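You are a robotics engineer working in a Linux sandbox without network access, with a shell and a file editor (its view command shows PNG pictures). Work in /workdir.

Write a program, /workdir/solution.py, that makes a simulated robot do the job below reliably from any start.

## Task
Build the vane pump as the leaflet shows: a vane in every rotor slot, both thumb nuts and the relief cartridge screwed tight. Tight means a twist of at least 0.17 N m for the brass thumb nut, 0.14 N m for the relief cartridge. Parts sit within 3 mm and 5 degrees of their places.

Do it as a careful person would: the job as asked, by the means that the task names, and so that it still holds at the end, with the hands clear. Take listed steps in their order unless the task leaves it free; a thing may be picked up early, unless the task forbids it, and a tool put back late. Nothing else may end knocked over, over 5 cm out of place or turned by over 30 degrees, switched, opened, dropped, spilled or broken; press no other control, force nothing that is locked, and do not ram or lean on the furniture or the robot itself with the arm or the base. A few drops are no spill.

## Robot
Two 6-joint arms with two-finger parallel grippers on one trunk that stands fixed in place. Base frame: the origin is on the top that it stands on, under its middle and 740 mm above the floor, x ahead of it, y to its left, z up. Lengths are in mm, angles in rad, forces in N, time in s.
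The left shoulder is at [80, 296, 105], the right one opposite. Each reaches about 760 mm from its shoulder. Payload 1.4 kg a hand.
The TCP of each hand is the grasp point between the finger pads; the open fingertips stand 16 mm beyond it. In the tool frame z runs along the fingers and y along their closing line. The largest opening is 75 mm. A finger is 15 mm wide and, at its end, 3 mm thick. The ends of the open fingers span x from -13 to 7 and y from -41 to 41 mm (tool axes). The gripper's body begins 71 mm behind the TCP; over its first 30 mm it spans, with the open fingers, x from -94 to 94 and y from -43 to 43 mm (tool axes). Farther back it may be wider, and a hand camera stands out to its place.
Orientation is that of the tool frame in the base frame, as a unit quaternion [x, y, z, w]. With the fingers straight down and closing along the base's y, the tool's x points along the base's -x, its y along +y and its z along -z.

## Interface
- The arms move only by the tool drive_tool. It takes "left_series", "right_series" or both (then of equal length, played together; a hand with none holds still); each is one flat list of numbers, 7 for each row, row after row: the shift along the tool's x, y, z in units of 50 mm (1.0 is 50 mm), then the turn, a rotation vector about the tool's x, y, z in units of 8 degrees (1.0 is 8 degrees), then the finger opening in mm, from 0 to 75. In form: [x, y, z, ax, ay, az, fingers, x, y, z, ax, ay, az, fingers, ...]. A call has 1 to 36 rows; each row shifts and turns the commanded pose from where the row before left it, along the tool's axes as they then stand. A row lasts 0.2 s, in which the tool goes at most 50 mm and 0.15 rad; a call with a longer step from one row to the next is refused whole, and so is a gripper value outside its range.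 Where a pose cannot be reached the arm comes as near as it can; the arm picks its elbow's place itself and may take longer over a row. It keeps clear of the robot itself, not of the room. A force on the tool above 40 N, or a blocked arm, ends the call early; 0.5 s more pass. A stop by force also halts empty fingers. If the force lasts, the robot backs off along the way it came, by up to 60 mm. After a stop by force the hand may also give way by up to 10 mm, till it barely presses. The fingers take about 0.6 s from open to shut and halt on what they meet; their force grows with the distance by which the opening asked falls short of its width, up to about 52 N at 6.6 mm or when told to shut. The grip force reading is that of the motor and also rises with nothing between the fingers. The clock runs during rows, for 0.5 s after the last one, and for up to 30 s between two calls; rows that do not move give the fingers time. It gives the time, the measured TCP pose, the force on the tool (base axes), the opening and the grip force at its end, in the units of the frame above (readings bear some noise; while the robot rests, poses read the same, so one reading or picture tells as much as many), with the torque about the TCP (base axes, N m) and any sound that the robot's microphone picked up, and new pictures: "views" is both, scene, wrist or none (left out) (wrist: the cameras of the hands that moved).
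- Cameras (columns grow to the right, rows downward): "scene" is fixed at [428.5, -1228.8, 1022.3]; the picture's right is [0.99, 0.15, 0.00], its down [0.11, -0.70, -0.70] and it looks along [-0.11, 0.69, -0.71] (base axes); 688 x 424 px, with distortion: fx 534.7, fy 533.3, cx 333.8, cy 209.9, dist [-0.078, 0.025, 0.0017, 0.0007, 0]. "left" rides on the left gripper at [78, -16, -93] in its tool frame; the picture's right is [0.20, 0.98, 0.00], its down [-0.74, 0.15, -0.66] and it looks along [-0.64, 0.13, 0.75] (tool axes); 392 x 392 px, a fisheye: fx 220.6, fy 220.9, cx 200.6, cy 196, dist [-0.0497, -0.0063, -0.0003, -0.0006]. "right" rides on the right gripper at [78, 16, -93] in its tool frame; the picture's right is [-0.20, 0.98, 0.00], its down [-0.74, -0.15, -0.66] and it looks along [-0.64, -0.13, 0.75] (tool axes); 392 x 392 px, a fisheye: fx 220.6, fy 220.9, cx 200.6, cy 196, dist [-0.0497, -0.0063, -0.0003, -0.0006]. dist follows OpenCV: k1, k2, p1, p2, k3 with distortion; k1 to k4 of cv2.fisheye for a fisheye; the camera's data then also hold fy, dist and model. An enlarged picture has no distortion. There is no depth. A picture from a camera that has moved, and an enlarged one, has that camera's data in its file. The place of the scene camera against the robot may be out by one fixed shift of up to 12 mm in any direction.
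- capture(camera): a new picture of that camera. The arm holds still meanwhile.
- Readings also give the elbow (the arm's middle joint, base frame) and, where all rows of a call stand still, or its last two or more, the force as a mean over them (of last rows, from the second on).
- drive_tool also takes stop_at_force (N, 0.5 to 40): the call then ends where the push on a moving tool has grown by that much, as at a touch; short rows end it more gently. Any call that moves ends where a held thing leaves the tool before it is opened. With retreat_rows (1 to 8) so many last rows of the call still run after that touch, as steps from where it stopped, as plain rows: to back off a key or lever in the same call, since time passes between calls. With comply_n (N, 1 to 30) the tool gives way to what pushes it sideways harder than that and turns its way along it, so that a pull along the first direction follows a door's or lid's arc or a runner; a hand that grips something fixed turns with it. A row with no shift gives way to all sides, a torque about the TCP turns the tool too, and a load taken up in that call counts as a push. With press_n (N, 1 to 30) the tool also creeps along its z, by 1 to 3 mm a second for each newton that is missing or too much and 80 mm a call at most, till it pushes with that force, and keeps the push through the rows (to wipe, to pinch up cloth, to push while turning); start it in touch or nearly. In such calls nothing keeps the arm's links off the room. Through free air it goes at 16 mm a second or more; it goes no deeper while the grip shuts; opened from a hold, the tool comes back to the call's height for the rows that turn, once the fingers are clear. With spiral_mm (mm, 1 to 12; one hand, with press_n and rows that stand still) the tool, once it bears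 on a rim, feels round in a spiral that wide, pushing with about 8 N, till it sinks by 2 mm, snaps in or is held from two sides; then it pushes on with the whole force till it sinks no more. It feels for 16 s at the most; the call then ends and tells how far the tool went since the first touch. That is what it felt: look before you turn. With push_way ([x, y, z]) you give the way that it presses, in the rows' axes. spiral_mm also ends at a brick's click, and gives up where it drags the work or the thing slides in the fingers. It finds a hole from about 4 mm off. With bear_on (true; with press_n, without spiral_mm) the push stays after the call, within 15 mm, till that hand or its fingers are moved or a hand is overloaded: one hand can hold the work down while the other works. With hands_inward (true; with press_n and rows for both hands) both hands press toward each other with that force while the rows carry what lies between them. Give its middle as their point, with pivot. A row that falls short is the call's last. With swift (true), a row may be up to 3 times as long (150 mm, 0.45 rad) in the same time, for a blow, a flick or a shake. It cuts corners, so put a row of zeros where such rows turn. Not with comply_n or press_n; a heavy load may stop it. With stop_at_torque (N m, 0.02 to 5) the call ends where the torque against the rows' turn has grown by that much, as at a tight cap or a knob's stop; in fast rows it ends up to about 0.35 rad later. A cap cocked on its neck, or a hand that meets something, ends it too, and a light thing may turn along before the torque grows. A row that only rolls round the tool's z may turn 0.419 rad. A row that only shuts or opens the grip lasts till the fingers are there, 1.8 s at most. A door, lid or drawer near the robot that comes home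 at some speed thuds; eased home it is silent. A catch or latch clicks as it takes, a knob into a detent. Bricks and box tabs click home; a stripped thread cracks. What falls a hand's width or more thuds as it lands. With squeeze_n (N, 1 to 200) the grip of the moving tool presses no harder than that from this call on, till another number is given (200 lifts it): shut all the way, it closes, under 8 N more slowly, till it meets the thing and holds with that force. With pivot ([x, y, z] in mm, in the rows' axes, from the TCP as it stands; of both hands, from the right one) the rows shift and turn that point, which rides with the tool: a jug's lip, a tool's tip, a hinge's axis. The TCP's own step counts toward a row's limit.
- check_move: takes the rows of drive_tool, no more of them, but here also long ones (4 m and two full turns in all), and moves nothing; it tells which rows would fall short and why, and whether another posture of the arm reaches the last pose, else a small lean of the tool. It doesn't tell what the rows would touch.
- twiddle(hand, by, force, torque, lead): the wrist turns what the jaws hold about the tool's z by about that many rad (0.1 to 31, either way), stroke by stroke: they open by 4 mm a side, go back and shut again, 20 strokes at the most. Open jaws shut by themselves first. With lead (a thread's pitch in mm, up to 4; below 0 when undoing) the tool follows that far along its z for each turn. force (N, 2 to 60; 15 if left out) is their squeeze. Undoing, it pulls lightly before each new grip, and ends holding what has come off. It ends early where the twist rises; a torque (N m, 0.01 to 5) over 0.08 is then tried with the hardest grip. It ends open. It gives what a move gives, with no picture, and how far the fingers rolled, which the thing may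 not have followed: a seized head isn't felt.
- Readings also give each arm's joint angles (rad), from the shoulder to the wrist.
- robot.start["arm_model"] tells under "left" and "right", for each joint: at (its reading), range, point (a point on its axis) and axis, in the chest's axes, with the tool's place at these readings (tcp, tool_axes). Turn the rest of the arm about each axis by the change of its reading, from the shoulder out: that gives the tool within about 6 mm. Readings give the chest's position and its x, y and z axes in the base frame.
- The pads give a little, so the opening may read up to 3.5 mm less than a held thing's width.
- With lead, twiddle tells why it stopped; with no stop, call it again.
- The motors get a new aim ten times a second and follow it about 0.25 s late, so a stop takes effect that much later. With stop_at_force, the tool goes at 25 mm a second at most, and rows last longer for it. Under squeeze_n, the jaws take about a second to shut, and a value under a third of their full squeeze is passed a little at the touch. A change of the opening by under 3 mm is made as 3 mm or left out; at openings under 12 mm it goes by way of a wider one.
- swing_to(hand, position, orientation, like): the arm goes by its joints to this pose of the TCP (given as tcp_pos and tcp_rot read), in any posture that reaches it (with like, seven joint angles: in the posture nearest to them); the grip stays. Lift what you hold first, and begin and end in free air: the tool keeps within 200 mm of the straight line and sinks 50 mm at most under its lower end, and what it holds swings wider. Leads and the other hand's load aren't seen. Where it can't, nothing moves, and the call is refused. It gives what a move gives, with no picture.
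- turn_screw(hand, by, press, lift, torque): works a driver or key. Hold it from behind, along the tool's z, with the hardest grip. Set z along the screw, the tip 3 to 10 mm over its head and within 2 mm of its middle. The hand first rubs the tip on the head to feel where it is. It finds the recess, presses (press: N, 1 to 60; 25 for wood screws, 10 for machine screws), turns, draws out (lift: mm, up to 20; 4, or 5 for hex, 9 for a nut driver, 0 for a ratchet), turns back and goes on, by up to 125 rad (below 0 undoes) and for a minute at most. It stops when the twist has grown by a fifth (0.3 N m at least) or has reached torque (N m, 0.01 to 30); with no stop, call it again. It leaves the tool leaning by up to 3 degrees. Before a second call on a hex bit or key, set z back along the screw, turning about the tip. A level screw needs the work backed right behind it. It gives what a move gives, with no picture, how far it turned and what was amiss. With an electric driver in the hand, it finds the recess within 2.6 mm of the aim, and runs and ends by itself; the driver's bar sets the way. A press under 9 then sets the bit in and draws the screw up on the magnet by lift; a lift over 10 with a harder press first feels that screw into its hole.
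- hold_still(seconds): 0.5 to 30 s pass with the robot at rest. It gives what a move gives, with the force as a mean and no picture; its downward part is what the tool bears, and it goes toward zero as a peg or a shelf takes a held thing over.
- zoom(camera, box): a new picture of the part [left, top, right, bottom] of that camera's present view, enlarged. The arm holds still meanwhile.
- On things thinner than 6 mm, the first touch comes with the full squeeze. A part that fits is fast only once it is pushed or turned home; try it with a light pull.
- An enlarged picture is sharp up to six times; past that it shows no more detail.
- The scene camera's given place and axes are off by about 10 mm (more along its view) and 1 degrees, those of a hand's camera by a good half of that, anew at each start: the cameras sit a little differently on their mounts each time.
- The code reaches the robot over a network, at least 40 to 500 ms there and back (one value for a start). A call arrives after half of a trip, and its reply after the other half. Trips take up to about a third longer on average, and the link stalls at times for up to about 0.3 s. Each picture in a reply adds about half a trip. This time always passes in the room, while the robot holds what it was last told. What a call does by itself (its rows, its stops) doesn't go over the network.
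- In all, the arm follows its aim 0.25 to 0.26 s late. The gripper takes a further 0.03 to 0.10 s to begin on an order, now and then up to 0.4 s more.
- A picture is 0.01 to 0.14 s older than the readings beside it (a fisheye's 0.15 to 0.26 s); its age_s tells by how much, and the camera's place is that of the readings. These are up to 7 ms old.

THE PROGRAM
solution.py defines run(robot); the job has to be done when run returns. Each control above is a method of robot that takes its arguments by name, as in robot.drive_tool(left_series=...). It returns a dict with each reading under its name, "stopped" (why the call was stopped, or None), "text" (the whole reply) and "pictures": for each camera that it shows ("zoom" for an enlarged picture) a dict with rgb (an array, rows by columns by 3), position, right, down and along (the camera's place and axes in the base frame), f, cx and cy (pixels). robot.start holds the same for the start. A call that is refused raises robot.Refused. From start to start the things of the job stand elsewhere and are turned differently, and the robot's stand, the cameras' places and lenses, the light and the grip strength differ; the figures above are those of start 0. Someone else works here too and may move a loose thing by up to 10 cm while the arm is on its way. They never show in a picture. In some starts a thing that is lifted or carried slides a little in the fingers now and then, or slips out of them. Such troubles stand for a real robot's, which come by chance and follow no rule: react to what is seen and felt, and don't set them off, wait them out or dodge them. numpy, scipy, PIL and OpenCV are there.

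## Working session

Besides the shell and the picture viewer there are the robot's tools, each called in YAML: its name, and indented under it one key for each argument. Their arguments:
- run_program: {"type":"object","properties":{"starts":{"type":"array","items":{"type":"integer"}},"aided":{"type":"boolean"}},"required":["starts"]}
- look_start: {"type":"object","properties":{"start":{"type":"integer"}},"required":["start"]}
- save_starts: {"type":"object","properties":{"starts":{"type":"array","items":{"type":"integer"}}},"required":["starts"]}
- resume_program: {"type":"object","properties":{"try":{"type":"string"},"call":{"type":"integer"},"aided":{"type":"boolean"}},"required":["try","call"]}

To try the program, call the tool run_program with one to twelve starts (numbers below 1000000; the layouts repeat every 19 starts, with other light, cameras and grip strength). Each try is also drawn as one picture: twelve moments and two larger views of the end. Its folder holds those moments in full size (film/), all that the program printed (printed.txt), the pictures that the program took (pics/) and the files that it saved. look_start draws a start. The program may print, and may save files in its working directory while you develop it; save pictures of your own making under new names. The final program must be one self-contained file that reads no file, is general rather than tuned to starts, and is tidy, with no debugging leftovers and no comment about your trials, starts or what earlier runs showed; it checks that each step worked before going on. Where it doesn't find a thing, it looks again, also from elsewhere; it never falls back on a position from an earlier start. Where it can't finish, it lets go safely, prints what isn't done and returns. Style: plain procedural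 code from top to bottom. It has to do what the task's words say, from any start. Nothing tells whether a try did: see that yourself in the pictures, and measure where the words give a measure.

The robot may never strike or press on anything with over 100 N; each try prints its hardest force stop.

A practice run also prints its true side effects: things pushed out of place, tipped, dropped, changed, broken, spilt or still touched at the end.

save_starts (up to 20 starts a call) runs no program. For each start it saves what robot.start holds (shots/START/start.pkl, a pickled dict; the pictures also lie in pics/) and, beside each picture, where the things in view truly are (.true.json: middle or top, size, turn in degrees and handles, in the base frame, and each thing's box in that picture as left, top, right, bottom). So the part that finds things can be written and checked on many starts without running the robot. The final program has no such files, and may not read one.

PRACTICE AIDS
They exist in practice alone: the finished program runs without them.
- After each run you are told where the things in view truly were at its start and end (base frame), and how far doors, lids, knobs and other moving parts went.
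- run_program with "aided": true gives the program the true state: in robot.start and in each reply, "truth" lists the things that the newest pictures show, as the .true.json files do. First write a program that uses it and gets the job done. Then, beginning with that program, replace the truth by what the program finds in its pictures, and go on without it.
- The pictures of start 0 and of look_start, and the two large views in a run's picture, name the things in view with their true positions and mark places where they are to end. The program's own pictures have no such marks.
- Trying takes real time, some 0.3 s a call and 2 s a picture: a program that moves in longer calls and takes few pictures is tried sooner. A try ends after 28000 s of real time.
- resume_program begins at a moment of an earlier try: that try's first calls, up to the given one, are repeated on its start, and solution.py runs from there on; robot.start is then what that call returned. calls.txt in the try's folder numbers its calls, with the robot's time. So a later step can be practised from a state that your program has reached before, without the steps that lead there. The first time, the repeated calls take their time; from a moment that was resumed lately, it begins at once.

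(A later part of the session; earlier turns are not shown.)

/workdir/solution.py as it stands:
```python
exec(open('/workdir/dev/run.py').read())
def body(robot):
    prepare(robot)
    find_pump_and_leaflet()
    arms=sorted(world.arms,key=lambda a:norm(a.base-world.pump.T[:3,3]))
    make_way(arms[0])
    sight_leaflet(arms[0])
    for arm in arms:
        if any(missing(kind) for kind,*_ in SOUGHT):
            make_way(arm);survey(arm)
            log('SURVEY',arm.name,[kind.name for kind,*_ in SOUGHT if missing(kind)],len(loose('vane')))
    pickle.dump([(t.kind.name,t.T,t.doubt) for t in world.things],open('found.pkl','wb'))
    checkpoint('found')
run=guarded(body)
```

```bash
cd /workdir; cat runs/015_start4/log.txt | cut -c1-200 | head -150; cat runs/018_start12/log.txt | cut -c1-200 | head -60
```

```text
  26.6 pumps [('0.36', 576, array([ 310., -211.,   11.]), -48), ('0.40', 1934, array([ 323., -189.,    1.]), -47), ('0.41', 1872, array([ 327., -206.,    2.]), -44)]
  26.6 leafs [('0.33', 942, array([484., -67.,  10.]), -47), ('0.42', 951, array([483., -57.,  14.]), -43), ('0.63', 2302, array([498., -59.,   6.]), -44)]
  39.1 #4 pump r f463 score 0.51 len 4610 [-13.42  12.37   0.1    0.21  -0.51  -1.98]
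  46.4 #5 pump r f466 score 0.47 len 5199 [-1.16 -0.08 -0.65 -0.03 -0.2   0.14]
  55.6 #6 pump r f429 score 0.52 len 4798 [ 1.17 -1.7  -0.92 -0.33 -0.23 -0.1 ]
  60.4 #7 pump r f441 score 0.51 len 5732 [-0.32  0.54  0.63  0.51  0.11 -0.05]
  66.0 #8 pump r f405 score 0.51 len 4893 [-1.28 -0.35 -0.24  0.05  0.19 -0.05]
  77.9 #9 pump r f424 score 0.51 len 5647 [ 0.84 -1.15  0.17 -0.13 -0.05  0.02]
  77.9 plan port plate tilt 0.0 [1.18 0.68 1.34 1.12 0.   1.  ] [ 0.27  0.14  1.93  1.07 -0.   -1.08]
  88.9 #10 port plate r f514 score 0.50 len 2528 [ 4.47  3.85  6.87 -0.18 -0.89 -0.9 ]
  92.0 #11 port plate r f596 score 0.52 len 3380 [-0.27 -0.15  0.17 -0.05 -0.   -0.12]
  97.1 picked port plate miss 0.9 [-0.51 -0.04 -0.38 -0.01 -0.    0.  ] width 59.0 57.3
  99.9 #12 held port plate r f580 score 0.60 len 3213 [-0.   -0.02  0.35  0.06  0.01  0.  ]
 108.4 #13 held port plate r f579 score 0.57 len 3208 [-0.02  0.06  0.14 -0.03 -0.05 -0.01]
 108.4 #14 pump r f402 score 0.56 len 2926 [-0.18  0.84 -0.36  0.02  0.23  0.1 ]
 111.7 #15 pump r f401 score 0.54 len 2915 [ 0.29 -0.55 -0.57 -0.27  0.12 -0.06]
 111.7 lined miss 0.8 [-0.46  0.9  53.94  0.02 -0.    0.  ] moved [ 0.25 -0.77 -0.18 -0.   -0.   -0.  ]
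 116.2 #16 pump r f398 score 0.54 len 2919 [-0.58  0.5  -0.39 -0.06  0.29 -0.02]
 116.2 lined miss 0.9 [ 0.76 -0.49 53.87  0.01 -0.01 -0.  ] moved [-0.58  0.65  0.15  0.    0.    0.  ]
 118.0 dipped [ 0.49 -1.08 44.12 -0.02  0.01 -0.  ] entry 51.599999999999994 [-2.6, -0.7, -2.7]
 120.8 lowered [-0.23  0.38  0.59 -0.    0.    0.  ] [1.3, -1.4, 5.5]
 125.7 #17 port plate r f701 score 0.55 len 3140 [-0.51  0.12  0.09 -0.4   0.45 -0.01]
 125.7 seated [-0.52  0.12  0.1  -0.01  0.01 -0.  ]
 125.7 plan rotor tilt 0.0 [1.04 0.1  2.13 0.91 0.   0.45] [ 0.4   0.22  1.77  1.15 -0.   -0.04]
 133.4 #18 rotor r f858 score 0.55 len 3894 [ 3.21 -3.53  1.58 -0.68 -0.2  -1.26]
 136.7 #19 rotor r f1042 score 0.56 len 5545 [ 0.2  -0.22  0.44 -0.07 -0.04  0.15]
 146.1 picked rotor miss 0.6 [-0.02  0.7  -0.04  0.   -0.01 -0.  ] width 41.1 56.9
 148.9 #20 held rotor r f1022 score 0.58 len 5240 [ 0.2   0.43  0.12  0.02 -0.13 -0.08]
 154.7 #21 held rotor r f1019 score 0.56 len 5182 [ 0.07  0.1  -4.33  0.06 -0.02 -0.15]
 154.7 #22 pump r f382 score 0.54 len 4976 [-1.8   0.46 -0.74 -0.09  0.21  0.09]
 159.4 #23 pump r f375 score 0.55 len 4765 [-0.79 -0.06 -0.4  -0.21  0.15 -0.13]
 159.4 lined miss 0.9 [-0.04 -1.19 24.63 -0.01 -0.    0.  ] moved [-0.37  0.88  0.27  0.    0.   -0.  ]
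 160.8 #24 pump r f376 score 0.56 len 4709 [-0.73  0.26 -0.41 -0.15  0.2  -0.03]
 160.8 lined miss 0.9 [-0.63 -0.19 24.83 -0.01  0.   -0.  ] moved [ 0.24  0.11 -0.01 -0.   -0.    0.  ]
 162.8 dipped [-0.32  0.66 16.54  0.02 -0.01 -0.  ] entry 22.200000000000003 [-0.7, -0.5, -0.6]
 164.5 lowered [ 0.44  0.37 -0.15  0.01 -0.01  0.  ] [3.8, 0.4, 6.1]
 168.4 #25 rotor r f1274 score 0.61 len 5763 [ 0.45  0.62  0.21  0.24 -0.14  0.11]
 168.4 seated [ 0.42  0.57  0.2   0.   -0.    0.  ]
 168.4 plan cam ring tilt 0.0 [0.42 0.88 0.97 1.29 0.   0.65] [ 0.31  0.18  1.83  1.13 -0.   -0.71]
 173.7 #26 cam ring r f479 score 0.53 len 2647 [ 3.6  -2.   -3.25 -0.31 -0.74 -0.14]
 177.0 #27 cam ring r f527 score 0.52 len 3329 [ 0.7  -0.51 -1.4  -0.05 -0.26 -0.24]
 182.2 picked cam ring miss 0.6 [ 0.48  0.4   0.71 -0.   -0.   -0.  ] width 59.3 56.7
 185.0 #28 held cam ring r f525 score 0.52 len 3285 [-0.11  0.03  0.65  0.02  0.24  0.14]
 191.3 #29 held cam ring r f523 score 0.52 len 3273 [ 0.08  0.05  0.11  0.02 -0.07 -0.02]
 191.3 #30 pump r f412 score 0.57 len 2789 [-0.12 -1.09 -0.25 -0.24  0.13  0.03]
 202.0 #31 pump r f405 score 0.58 len 2849 [-0.63 -0.41 -0.24 -0.15  0.25 -0.08]
 202.0 lined miss 1.5 [-0.77 -0.03 45.64 -0.01  0.01  0.  ] moved [ 0.37 -0.52  0.01 -0.   -0.   -0.  ]
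 206.6 #32 pump r f407 score 0.57 len 2827 [-0.65 -0.38 -0.15 -0.11  0.2  -0.07]
 206.6 lined miss 0.9 [-0.24 -0.29 45.96 -0.01  0.   -0.  ] moved [ 0.05  0.02  0.09 -0.    0.    0.  ]
 208.5 dipped [-0.29 -0.34 35.77  0.02 -0.01 -0.  ] entry 43.599999999999994 [-2.3, -0.5, -4.0]
 210.9 lowered [-0.44 -0.49  0.44  0.01 -0.    0.  ] [4.5, 0.2, 5.0]
 215.2 #33 cam ring r f631 score 0.51 len 3291 [-0.83 -0.03  0.12 -0.01 -0.17 -0.1 ]
 215.2 seated [-0.83 -0.03  0.12 -0.   -0.   -0.  ]
 215.2 CHECKPOINT ring call 130
 215.2 plan vane tilt 0.0 [-0.12  0.47  1.6   1.07  0.    0.38] [ 0.34  0.26  1.7   1.19  0.   -0.34]
 221.9 #34 vane r f1242 score 0.52 len 513 [-2.77  0.4   1.04 -0.39 -0.35 -0.55]
 224.9 #35 vane r f1462 score 0.50 len 873 [-1.25  0.29 -1.05  0.26  1.24  0.04]
 230.5 picked vane miss 0.8 [ 0.13  0.09  0.08 -0.    0.01  0.  ] width 2.9 57.1
 233.4 #36 held vane r f1462 score 0.48 len 799 [-0.14  0.29 -0.53  0.24 -0.53  0.51]
 236.8 #37 held vane r f1462 score 0.36 len 800 [-0.05 -0.01  0.04 -0.09  0.05 -0.14]
 236.8 #38 rotor r f1160 score 0.70 len 4722 [-0.71 -1.79 -0.87  0.02 -0.04  0.31]
 247.3 #39 rotor r f1102 score 0.67 len 4784 [ 0.65 -0.28  0.83 -0.13 -0.06 -0.06]
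 247.3 lined miss 1.9 [ 1.47 -0.19 25.96  0.   -0.02 -0.  ] moved [-0.23  0.64  0.84  0.   -0.   -0.  ]
 252.1 #40 rotor r f1108 score 0.68 len 4774 [-0.09 -0.14 -0.18 -0.02  0.04 -0.13]
 252.1 lined miss 0.9 [ 0.43  0.38 27.03  0.01 -0.01  0.  ] moved [ 0.16 -0.   -0.16 -0.   -0.   -0.  ]
 253.9 dipped [-0.26  0.11 16.83 -0.    0.02  0.  ] entry 24 [-2.8, -1.4, 0.6]
 255.2 lowered [-1.44 -0.44  8.39 -0.01  0.02 -0.  ] [3.0, 1.0, 5.3]
 258.4 #41 vane r f1462 score 0.61 len 411 [-2.02 -0.2   0.87 -0.16  0.24 -1.05]
 258.4 seated [-2.   -0.19  0.86 -0.    0.   -0.02]
 258.4 plan vane tilt 0.0 [-0.21  0.53  1.51  1.1   0.    0.48] [0.47 0.27 1.69 1.19 0.   0.31]
 264.0 #42 vane r f1230 score 0.43 len 537 [-4.84  0.77  3.66  0.62 -0.1  -3.38]
 267.1 #43 vane r f1462 score 0.54 len 881 [ 0.61 -1.02 -3.6  -0.77  1.07  2.62]
 274.6 picked vane miss 1.0 [-0.05 -0.06 -0.73  0.   -0.01  0.01] width 2.9 56.8
 277.4 #44 held vane r f1462 score 0.56 len 500 [ 0.83 -0.01 -1.08  0.36 -0.38  0.46]
 281.3 #45 held vane r f1462 score 0.49 len 536 [-0.21  0.06  0.31 -0.19 -0.06  0.38]
 281.3 #46 rotor r f1142 score 0.66 len 4683 [-0.29 -0.39 -0.34 -0.09  0.01 -0.6 ]
 285.5 #47 rotor r f1096 score 0.67 len 4658 [ 1.35  0.08  0.37  0.09 -0.13  0.05]
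 285.5 lined miss 0.9 [ 0.29 -1.56 26.11 -0.01 -0.01 -0.  ] moved [-0.06  1.36  0.35  0.    0.    0.  ]
 290.1 #48 rotor r f1096 score 0.66 len 4694 [-1.03 -0.31  0.18 -0.1   0.18 -0.1 ]
 290.1 lined miss 0.7 [ 0.26  0.97 26.39 -0.   -0.01  0.01] moved [ 0.34 -1.07  0.2  -0.   -0.   -0.  ]
 292.1 dipped [-0.95  1.24 18.33  0.01  0.02  0.  ] entry 24 [-1.3, -1.1, 1.2]
 293.3 lowered [-1.37 -0.32  8.93  0.    0.01 -0.  ] [1.8, 1.0, 3.4]
 296.8 #49 vane r f1462 score 0.49 len 498 [-3.28  0.5   3.97 -0.27 -1.98 -1.22]
 296.8 seated [-3.12  0.43  3.91 -0.   -0.03 -0.02]
 296.8 relay cover left tilt 0.0 [-0.6  -0.29  2.5   0.93  0.    0.73] [162.61 -18.09   0.  ]
 309.8 #50 pump l f491 score 0.44 len 2812 [  6.42 -14.75  11.93  -1.92  -1.61  -2.16]
 316.5 #51 pump l f485 score 0.53 len 4108 [-0.8   3.21 -2.6   0.09  0.08  0.33]
 326.8 #52 pump l f482 score 0.47 len 4121 [-1.65 -1.28 -0.13 -0.02  0.14 -0.15]
 331.4 #53 pump l f431 score 0.53 len 3464 [ 0.05 -1.98 -0.65 -0.32  0.09 -0.09]
 337.0 #54 pump l f462 score 0.51 len 4288 [-0.01  1.14  0.18  0.05 -0.3   0.  ]
 348.9 #55 pump l f458 score 0.49 len 4210 [-1.88 -0.38 -0.27  0.09  0.    0.02]
 358.4 #56 cover l f419 score 0.73 len 1311 [-8.24  6.76 -3.83  0.98  1.39  0.26]
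 361.7 #57 cover l f475 score 0.60 len 1781 [-0.27 -0.98 -0.08  0.62  0.06  0.2 ]
 363.8 picked cover miss 0.9 [ 0.11 -0.89 -0.03 -0.   -0.01 -0.01] width 58.8 57.1
 366.6 #58 held cover l f463 score 0.61 len 1678 [-0.46  0.11 -0.28  0.22  0.16 -0.19]
 372.7 #59 held cover l f462 score 0.66 len 1676 [-0.01 -0.07  0.15 -0.16 -0.05 -0.03]
 377.5 set down [-3.05 -1.91  1.75 -0.    0.02  0.  ]
 388.2 plan cover tilt 0.0 [1.27 0.33 1.86 0.93 0.01 0.31] [ 0.27  0.12  1.82  1.2  -0.   -1.06]
 394.9 #60 cover r f576 score 0.67 len 1468 [-3.36  2.    0.61  0.35 -1.24  0.77]
 398.1 #61 cover r f576 score 0.61 len 1756 [-0.14 -0.74 -0.52 -0.46  0.39 -0.04]
 405.2 picked cover miss 0.8 [ 0.9  -0.04  0.34 -0.   -0.    0.  ] width 58.8 57.3
 408.0 #62 held cover r f558 score 0.66 len 1662 [-0.09 -0.03 -0.05 -0.08  0.15  0.06]
 415.4 #63 held cover r f558 score 0.53 len 1663 [ 0.09 -0.01  0.09 -0.16 -0.09 -0.06]
 415.4 #64 pump r f410 score 0.54 len 3574 [ 0.38  0.02 -1.21 -0.14 -0.04  0.21]
 425.9 #65 pump r f399 score 0.52 len 3608 [ 0.46  0.   -0.97 -0.1   0.02 -0.07]
 425.9 lined miss 1.2 [-0.32 -0.58 23.76 -0.01  0.01  0.  ] moved [-0.18  0.01  0.24 -0.   -0.   -0.  ]
 427.7 dipped [-0.27 -0.5  14.68  0.02 -0.01  0.  ] entry 19.599999999999994 [-1.0, -0.4, 0.4]
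 429.3 lowered [ 0.03  0.21  0.    0.01 -0.01  0.  ] [3.2, 1.4, 7.3]
 432.9 #66 cover r f634 score 0.53 len 1691 [-0.28  0.39 -0.28  0.41 -0.17  0.12]
 432.9 seated [-0.27  0.4  -0.26  0.01 -0.    0.  ]
 432.9 CHECKPOINT cover call 266
 432.9 plan thumb nut tilt 0.0 [0.84 0.62 1.44 1.09 0.   0.21] [0.58 0.16 1.72 1.26 0.   0.21]
 438.7 #67 thumb nut r f1102 score 0.44 len 1781 [ 0.47 -4.08  0.62 -0.3  -0.05  3.51]
 442.0 #68 thumb nut r f1462 score 0.53 len 2764 [-0.04 -0.6  -0.49 -0.1  -0.21  0.11]
 449.7 picked thumb nut miss 0.5 [ 0.54  0.3   0.21  0.   -0.   -0.  ] width 23.4 57.2
 452.5 #69 held thumb nut r f1462 score 0.58 len 2346 [ 0.16  0.12  0.08  0.    0.02 -4.89]
 456.0 #70 held thumb nut r f1462 score 0.56 len 2347 [ 0.03  0.03  0.05  0.05 -0.02 -0.03]
 456.0 #71 pump r f385 score 0.51 len 4405 [-1.14  1.23 -0.53  0.01  0.17  0.02]
 466.5 #72 pump r f370 score 0.51 len 4424 [-0.51  1.38 -0.29  0.11  0.14  0.05]
 466.5 lined miss 1.5 [-0.49 -0.46 10.31 -0.    0.02 -0.02] moved [ 0.42  0.08  0.2  -0.    0.   -0.  ]
 468.3 dipped [ 0.03 -0.23  6.37  0.   -0.01 -0.02] entry 7.5 [-3.7, -2.6, 3.6]
 468.3 CHECKPOINT nut call 295
 468.3 [ 0.59  0.17  1.68  1.29 -0.01  0.24] [ 291.51 -156.72  113.76]
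 498.8 twiddle {'by': 6.3, 'force': 15, 'torque': 0.25, 'lead': 1} {'stopped': 'the arm has no room for the strokes', 'clock': 498.8, 'fingers rolled': 2.478, 'strokes': 5} [ 0.39  0.03  1.86  1.3  -0
 498.8 clock: 498.8
left_tcp_pos: [218.1, 387.0, 206.1]
left_tcp_rot: [-0.239, 0.954, 0.038, 0.177]
left_contact_force: [0.6, 0.3, 0.7]
left_ft_torque: [0.06, 0.02, -0.02]
left_width: 67.9
left_gripper_force: 0.0
left_joint angles: [-0.517, -0.447, 0.0, 1.836, 1.388, 1.55, -0.021]
left_elbow: [-22.0, 254.1, 343.2]
right_tcp_pos: [295.2, -156.6, 108.0]
right_tcp_rot: [0.607, 0.795, -0.024, -0.01]
right_contact_force: [3.7, 2.3, 0.9]
right_ft_torque: [0.07, -0.12, 0.1]
right_width: 24.2
right_gripper_force: 15.0
right_joint angles: [0.393, 0.03, 0.0, 1.862, 1.302, 1.578, 1.698]
right_elbow: [86.0, -289.0, 369.0]
chest position: [0.1, 0.0, 105.0]
chest axes: [[1.0, 0.0, 0.0], [0.0, 1.0, 0.0], [0.0, 0.0, 1.0]]
fingers rolled: 2.478
strokes: 5
stopped: the arm has no room for the strokes
 532.6 twiddle {'by': 15, 'force': 15, 'torque': 0.25, 'lead': 1} {'stopped': 'the arm has no room for the strokes', 'clock': 532.6, 'fingers rolled': 0.052, 'strokes': 3} [ 0.39 -0.05  1.95  1.28  0.
 599.9 twiddle {'by': 15, 'force': 15, 'torque': 0.25, 'lead': 1} {'stopped': None, 'clock': 599.9, 'fingers rolled': 0.052, 'strokes': 3} [ 0.37 -0.04  1.93  1.29  0.04 -2.05] [ 290.63 -158.13  108.8
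 670.5 twiddle {'by': 15, 'force': 15, 'torque': 0.25, 'lead': 1} {'stopped': None, 'clock': 670.5, 'fingers rolled': 0.052, 'strokes': 3} [ 0.35 -0.05  1.95  1.28  0.05 -2.05] [ 290.22 -162.44  107.6
 670.5 cpu 57.566062363
 159.2 restored 159.5 159.2
 171.4 yaws 7.526370614359205 4.526370614359225
 172.6 #1 relief cartridge r f1262 score 0.54 len 2490 [ 0.24  1.27 -0.72  0.26 -0.1   0.41]
 185.5 stroke [-0.15, 0.27, 0.05] [5.1, 1.2, 2.7]
 189.9    truth [([387.0, -182.0, 43.0], 100.0, 0)] z 22.871788559932295
 196.8 #2 relief cartridge r f1249 score 0.54 len 2785 [ 0.26 -1.57  0.31 -0.14 -0.2   8.86]
 212.1 stroke [0.03, 0.1, 0.09] [4.8, 0.7, 2.2]
 216.5    truth [([387.0, -182.0, 42.0], -72.0, 0)] z 23.185430355322065
 223.3 #3 relief cartridge r f1254 score 0.54 len 2598 [  0.58   0.26  -0.98  -0.09  -0.29 -10.13]
 240.6 stroke [0.2, -0.52, 0.11] [3.2, -1.0, 0.7]
 245.1    truth [([387.0, -182.0, 42.0], 117.0, 0)] z 22.20427971907817
 251.9 #4 relief cartridge r f1244 score 0.55 len 2762 [-0.52 -0.14 -0.63 -0.04 -0.19 -9.22]
 270.1 stroke [0.13, -0.3, 0.1] [3.3, -0.9, 1.9]
 274.6    truth [([387.0, -182.0, 41.0], -55.0, 0)] z 21.57542554035316
 281.4 #5 relief cartridge r f1232 score 0.55 len 2649 [ 0.16 -0.28 -0.7  -0.07 -0.26 -9.35]
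 298.1 stroke [0.07, 0.05, 0.11] [5.2, -1.2, 2.1]
 302.5    truth [([387.0, -182.0, 40.0], 136.0, 0)] z 20.870844034338113
 309.4 #6 relief cartridge r f1237 score 0.54 len 2706 [ 0.26  0.59 -0.44  0.05 -0.32 -7.65]
 325.9 stroke [0.16, -0.51, 0.1] [1.8, -0.5, 0.7]
 330.4    truth [([387.0, -182.0, 40.0], -35.0, 0)] z 20.434350147708578
 337.2 #7 relief cartridge r f1225 score 0.54 len 2443 [-0.34 -0.47 -0.68  0.05 -0.2  -8.29]
 346.7 stroke stopped the right arm was stopped: stopped in row 7 (right hand): the torque grew by the amount asked; the commanded pose is now the measured one [-0.07, 0.03, 0.0]
 351.1    truth [([387.0, -182.0, 39.0], -71.0, 0)] z 19.75307982360783
 353.2 #8 relief cartridge r f1257 score 0.57 len 2772 [-0.5   0.59 -0.68  0.34 -0.09 -0.43]
 367.4 tighten 0.06 [0.11 0.14 0.16 0.19 0.23 0.25 0.27]
 371.8    truth [([387.0, -182.0, 39.0], -82.0, 0)] z 19.075443173166814
 371.8 CHECKPOINT tight call 187
 373.9 #9 relief cartridge r f1257 score 0.55 len 2501 [ 0.18 -0.13 -0.47  0.29 -0.1   6.47]
 408.2 tighten 0.06666666666666667 [0.25 0.24 0.24 0.25 0.31 0.46 0.54 0.66 0.71 0.6  0.54 0.49 0.44 0.36 0.31 0.37 0.46 0.53 0.62 0.69 0.61 0.58]
 408.2 clock: 408.2
left_tcp_pos: [218.6, 390.8, 210.9]
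left_tcp_rot: [-0.256, 0.95, 0.052, 0.17]
left_contact_force: [-0.2, 1.0, 0.2]
left_ft_torque: [0.02, 0.0, 0.0]
left_width: 74.8
left_gripper_force: 0.
 412.7    truth [([387.0, -182.0, 39.0], -89.0, 0)] z 18.6082209623463
 412.7 cpu 6.098866319
```

```bash
cd /workdir; cat runs/015_start2/solution.py; echo -----; cat runs/020_start2/solution.py; echo ----; cat runs/014_start1/solution.py; tail -25 runs/015_start12/log.txt | cut -c1-200; cat runs/021_start19/printed.txt | head -30; tail -5 runs/021_start19/calls.txt
```

```text
exec(open('/workdir/dev/run.py').read())
def tw(arm,**kw):
    r=take_reading(world.robot.twiddle(hand=arm.name,**kw))
    log('twiddle',kw,{k:v for k,v in r.items() if not k.startswith(('left','right','chest','text','truth','pict'))},arm.read,hand_pose(arm)[:3,3],r[arm.name+'_ft_torque'],arm.width)
    return r
def body(robot):
    prepare(robot)
    find_pump_and_leaflet()
    arm=min(world.arms,key=lambda a:norm(a.base-world.pump.T[:3,3]))
    make_way(arm)
    world.leaflet.doubt=15
    from_truth()
    if START!=12:
        stack(arm,PLATE,BODY_TOP,STUD_TOP,(0,PI))
        rotor=stack(arm,ROTOR,PLATE_TOP,SHAFT_TOP,np.arange(4)*PI/2)
        stack(arm,RING,PLATE_TOP,STUD_TOP,(0,PI))
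        checkpoint('ring',rotor=rotor)
        slots=list(range(8))
        for _ in range(2): fit_vane(arm,rotor,slots)
        stack(arm,COVER,RING_TOP,STUD_TOP,(0,PI))
        checkpoint('cover')
        nut=loose(NUT.name)[0];turns=np.arange(12)*PI/6
        seat=fetch(arm,nut,[pump_pose()@shift(-STUD_X,0,COVER_TOP)@rot_z(a) for a in turns],20,(0,))
        S=shift(-STUD_X,0,COVER_TOP)@rot_z(yaw_of(inv(pump_pose())@seat))
        carry_over(arm,pump_pose()@S,20)
        seat=offer(arm,on_pump(arm,S),7.5,(.6,1.8,.02,.1))
        checkpoint('nut',seat=seat)
        log(arm.read,hand_pose(arm)[:3,3])
        r=tw(arm,by=6.3,force=15,torque=.25,lead=1)
        log(r['text'])
        for _ in range(3): r=tw(arm,by=15,force=15,torque=.25,lead=1)
    else:
        c=loose(CARTRIDGE.name)[0];turns=np.arange(16)*PI/8
        Ss=[shift(PORT_X,0,PORT_TOP-6)@rot_z(a)@inv(c.kind.turned) for a in turns]
        seat=fetch(arm,c,[pump_pose()@S for S in Ss],18)
        S=min(Ss,key=lambda S:norm(pump_pose()@S-seat))
        carry_over(arm,pump_pose()@S,18)
        seat=offer(arm,on_pump(arm,S),6,(.7,1.8,.02,.1))
        for _ in range(3):
            dip(arm,5);log('dip',height_over(arm,seat),world.reply[arm.name+'_contact_force'])
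        checkpoint('port',seat=seat)
        let_go(arm,30)
        c.kind,c.T=CARTRIDGE,c.T@c.kind.turned;c.rest=c.T[2,3]
        sight_thing(arm,c,5)
        log(inv(pump_pose())@c.T)
        checkpoint('stood',seat=seat)
run=guarded(body)
-----
exec(open('/workdir/dev/run.py').read())
def tr(arm,name):
    r=world.robot.zoom(camera=arm.name,box=[100,150,300,350])
    return [(t['centre'],t['yaw'],t['tilt']) for t in r['truth'] if name in t['name'] and t['centre'][2]>20]
_open=open_round
def open_round(arm,thing):
    _open(arm,thing);log('   truth',tr(arm,thing.kind.name[-5:]),'z',thing.T[2,3])
def body(robot):
    nutcase=START==2
    ck=restore(robot,'015_start2/ck_nut.pkl' if nutcase else '015_start12/ck_stood.pkl')
    arm=world.arms[1]
    if nutcase:
        thing=arm.held;thing.T=hand_pose(arm)@thing.in_hand;thing.T[:2,3]=ck.seat[:2,3]
        arm.held=None;yaws=stroke_yaws(arm,thing);arm.held=thing
        run_down(arm,thing,yaws[yaws_passed(arm,thing,yaws)+1:])
        z=hand_pose(arm)[2,3]
        for d in (-6,-3):
            dip(arm,d);log('pull',hand_pose(arm)[2,3]-z,world.reply['right_contact_force'])
        dip(arm,2);log('back',hand_pose(arm)[2,3]-z,world.reply['right_contact_force'])
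        arm.held=None
        open_round(arm,thing)
    else:
        thing=[t for t in world.things if t.kind is CARTRIDGE][0]
        for k,z in ((PLATE,BODY_TOP),(RING,PLATE_TOP),(COVER,RING_TOP)): new_thing(k,pump_pose()@shift(0,0,z),0)
        new_thing(NUT,pump_pose()@shift(40,0,COVER_TOP),0)
        yaws=stroke_yaws(arm,thing)
        del world.things[-4:]
        travel(arm,joints_for(arm,hand_at(thing,yaws[0],-30)),40);line(arm,hand_at(thing,yaws[0]),6)
    log('yaws',yaws[0],yaws[-1])
    screw_home(arm,thing,yaws)
    checkpoint('tight')
    thing.kind.tight=.4
    turn_back(arm,thing,yaws,5);tighten(arm,thing,yaws[5]);log(world.reply['text'][:200]);open_round(arm,thing)
run=guarded(body)
----
exec(open('/workdir/dev/run.py').read())
def rows_of(poses):
    rows=[]
    for A,B in zip(poses,poses[1:]):
        d=twist(inv(A)@B);rows+=[*d[:3]/50,*d[3:]/(8*DEG),75]
    return [float(x) for x in rows]
def body(robot):
    world.robot, world.things, world.scene = robot, [], robot.start['pictures']['scene']
    world.belief = np.zeros(21)
    world.arms = [new_arm('left', 1, robot.start), new_arm('right', -1, robot.start)]
    take_reading(robot.start)
    for arm in world.arms:
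        travel(arm, raised(arm, true_joints(arm), 25))
        travel(arm, tucked(arm.read[0]))
    L,R=world.arms
    travel(L,tucked(0));travel(R,tucked(0))
    T0=tool_pose(R,R.aim)
    r=robot.check_move(right_series=rows_of([T0,shift(10,0,-30)@T0]));log(r.keys(),r['text'])
    r=robot.check_move(right_series=rows_of([T0,shift(600,0,-30)@T0]));log(r['text'])
    r=robot.check_move(right_series=rows_of([T0,shift(250,0,60)@DOWN]+[shift(250-10*k,0,60)@DOWN for k in range(1,25)]));log(r['text'])
    for q in ([.3,.2,1.9,1.,0,.3],[-.3,.5,1.5,1.,0.1,-.6],[-.3,.5,1.5,1.,0.1,-.6],[.1,.1,1.7,1.2,0.,0]):
        q=np.array(q);T=tool_pose(R,q)
        r=take_reading(robot.swing_to(hand='right',position=[float(x) for x in T[:3,3]],orientation=[float(x) for x in Rotation.from_matrix(T[:3,:3]).as_quat()]))
        log(r['text'][:700]);log('swing',(R.read-q)*1000)
        R.aim=q
        for s in (1,-1):
            send(R,[q+s*.06,q,q,q]);log('  from',s,(R.read-q)*1000)
    travel(R,tucked(0))
    T0=tool_pose(R,R.aim)
    out=[]
    rng=np.random.default_rng(0)
    for k in range(60):
        a=rng.uniform(-1.6,1.3);z=rng.choice([20,50,110]);roll=rng.uniform(-1.7,1.7);lean=rng.choice([0,0,.3,.5])
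        P=[]
        for d in np.arange(230,55,-6):
            p=np.array([d*cos(a),d*sin(a),z]);b=np.arctan2(*(p-R.base)[1::-1])
            P.append(shift(*p)@rot_z(b)@rot_y(-lean)@rot_z(roll)@DOWN)
        if slack(R,joints_for(R,P[0]))<0.02: continue
        r=robot.check_move(right_series=rows_of([T0,blend(T0,P[0],.5)]+P));out.append((P,r['text'],L.read))
    for k in range(30):
        a=rng.uniform(-1.,1.5);z=rng.choice([20,50,110]);roll=rng.uniform(-1.7,1.7)
        P=[shift(*R.base[:2])@rot_z(a)@shift(d,0,z)@rot_z(roll)@DOWN for d in np.arange(260,85,-6)]
        r=robot.check_move(right_series=rows_of([T0,blend(T0,P[0],.5)]+P));out.append((P,r['text'],L.read))
    for k in range(30):
        x=rng.uniform(180,330);z=rng.choice([20,50,110]);roll=rng.uniform(-1.7,1.7)
        P=[shift(x,y,z)@rot_z(np.arctan2(y+300,x-60))@rot_y(-.6)@rot_z(roll)@DOWN for y in np.arange(0,300,10)]
        r=robot.check_move(right_series=rows_of([T0,blend(T0,P[0],.5)]+P));out.append((P,r['text'],L.read))
    pickle.dump(out,open('probe.pkl','wb'))
run=guarded(body)
 106.1 #13 held relief cartridge r f1198 score 0.57 len 2703 [-0.21  0.11 -0.24 -0.03 -0.02 -0.01]
 112.2 set down [ 2.39  1.13  0.98  0.   -0.03  0.  ]
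 116.1 plan relief cartridge tilt 35.00000000000003 [-0.57 -0.19  2.48  0.28  0.1   0.15] [-0.18  0.46  1.95  0.96  0.94 -1.3 ]
 119.4 #14 relief cartridge r f1328 score 0.51 len 2355 [  0.59   0.23   0.45 -13.19   1.6    0.2 ]
 123.5 #15 relief cartridge r f1462 score 0.59 len 2520 [ -0.35  -0.22   0.21 -13.17   0.08   0.26]
 128.4 picked relief cartridge miss 0.4 [-0.25 -0.04  0.11  0.   -0.    0.  ] width 24.3 53.4
 131.7 #16 held relief cartridge r f1423 score 0.58 len 2157 [-0.06 -0.02  0.48 -1.59  0.   -0.18]
 139.2 #17 held relief cartridge r f1419 score 0.63 len 2173 [-0.04  0.02 -0.06 -0.05 -0.14  0.13]
 139.2 #18 pump r f381 score 0.58 len 4176 [-3.32 -0.12 -1.04 -0.8   0.45  0.4 ]
 147.5 #19 pump r f358 score 0.57 len 4089 [-0.6   0.64  0.21 -0.2   0.3  -0.15]
 147.5 lined miss 0.8 [ 9.29 -0.43 -0.13 -0.01 -0.    0.01] moved [ 0.45 -0.66  0.55 -0.   -0.   -0.  ]
 147.5 #20 pump r f359 score 0.57 len 4096 [-0.31  0.47  0.05 -0.12  0.2  -0.16]
 147.5 lined miss 0.7 [ 9.28 -0.4  -0.14 -0.01 -0.    0.01] moved [ 0.01 -0.23  0.22 -0.    0.    0.  ]
 150.6 dipped [ 3.76 -0.4  -0.11 -0.01 -0.01 -0.  ] entry 6 [-0.8, 0.3, 2.2]
 152.2 dip 2.6291116850645437 [-1.0, -0.5, 1.6]
 153.8 dip 1.2128562916867693 [-0.9, -0.3, 2.9]
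 155.4 dip -2.009478478337762 [-2.0, 1.1, 2.1]
 155.4 CHECKPOINT port call 77
 159.2 #21 relief cartridge r f1462 score 0.65 len 2071 [-0.41  0.33 -2.   -0.54  0.51  5.9 ]
 159.2 [[-0.77 -0.64 -0.   92.09]
 [ 0.64 -0.77  0.    0.2 ]
 [-0.    0.    1.   23.59]
 [ 0.    0.    0.    1.  ]]
 159.2 CHECKPOINT stood call 81
 159.2 cpu 25.118596321
53 123.4 s zoom
54 124.3 s zoom
55 128.1 s drive_tool
56 128.5 s zoom
57 129.3 s zoom
```

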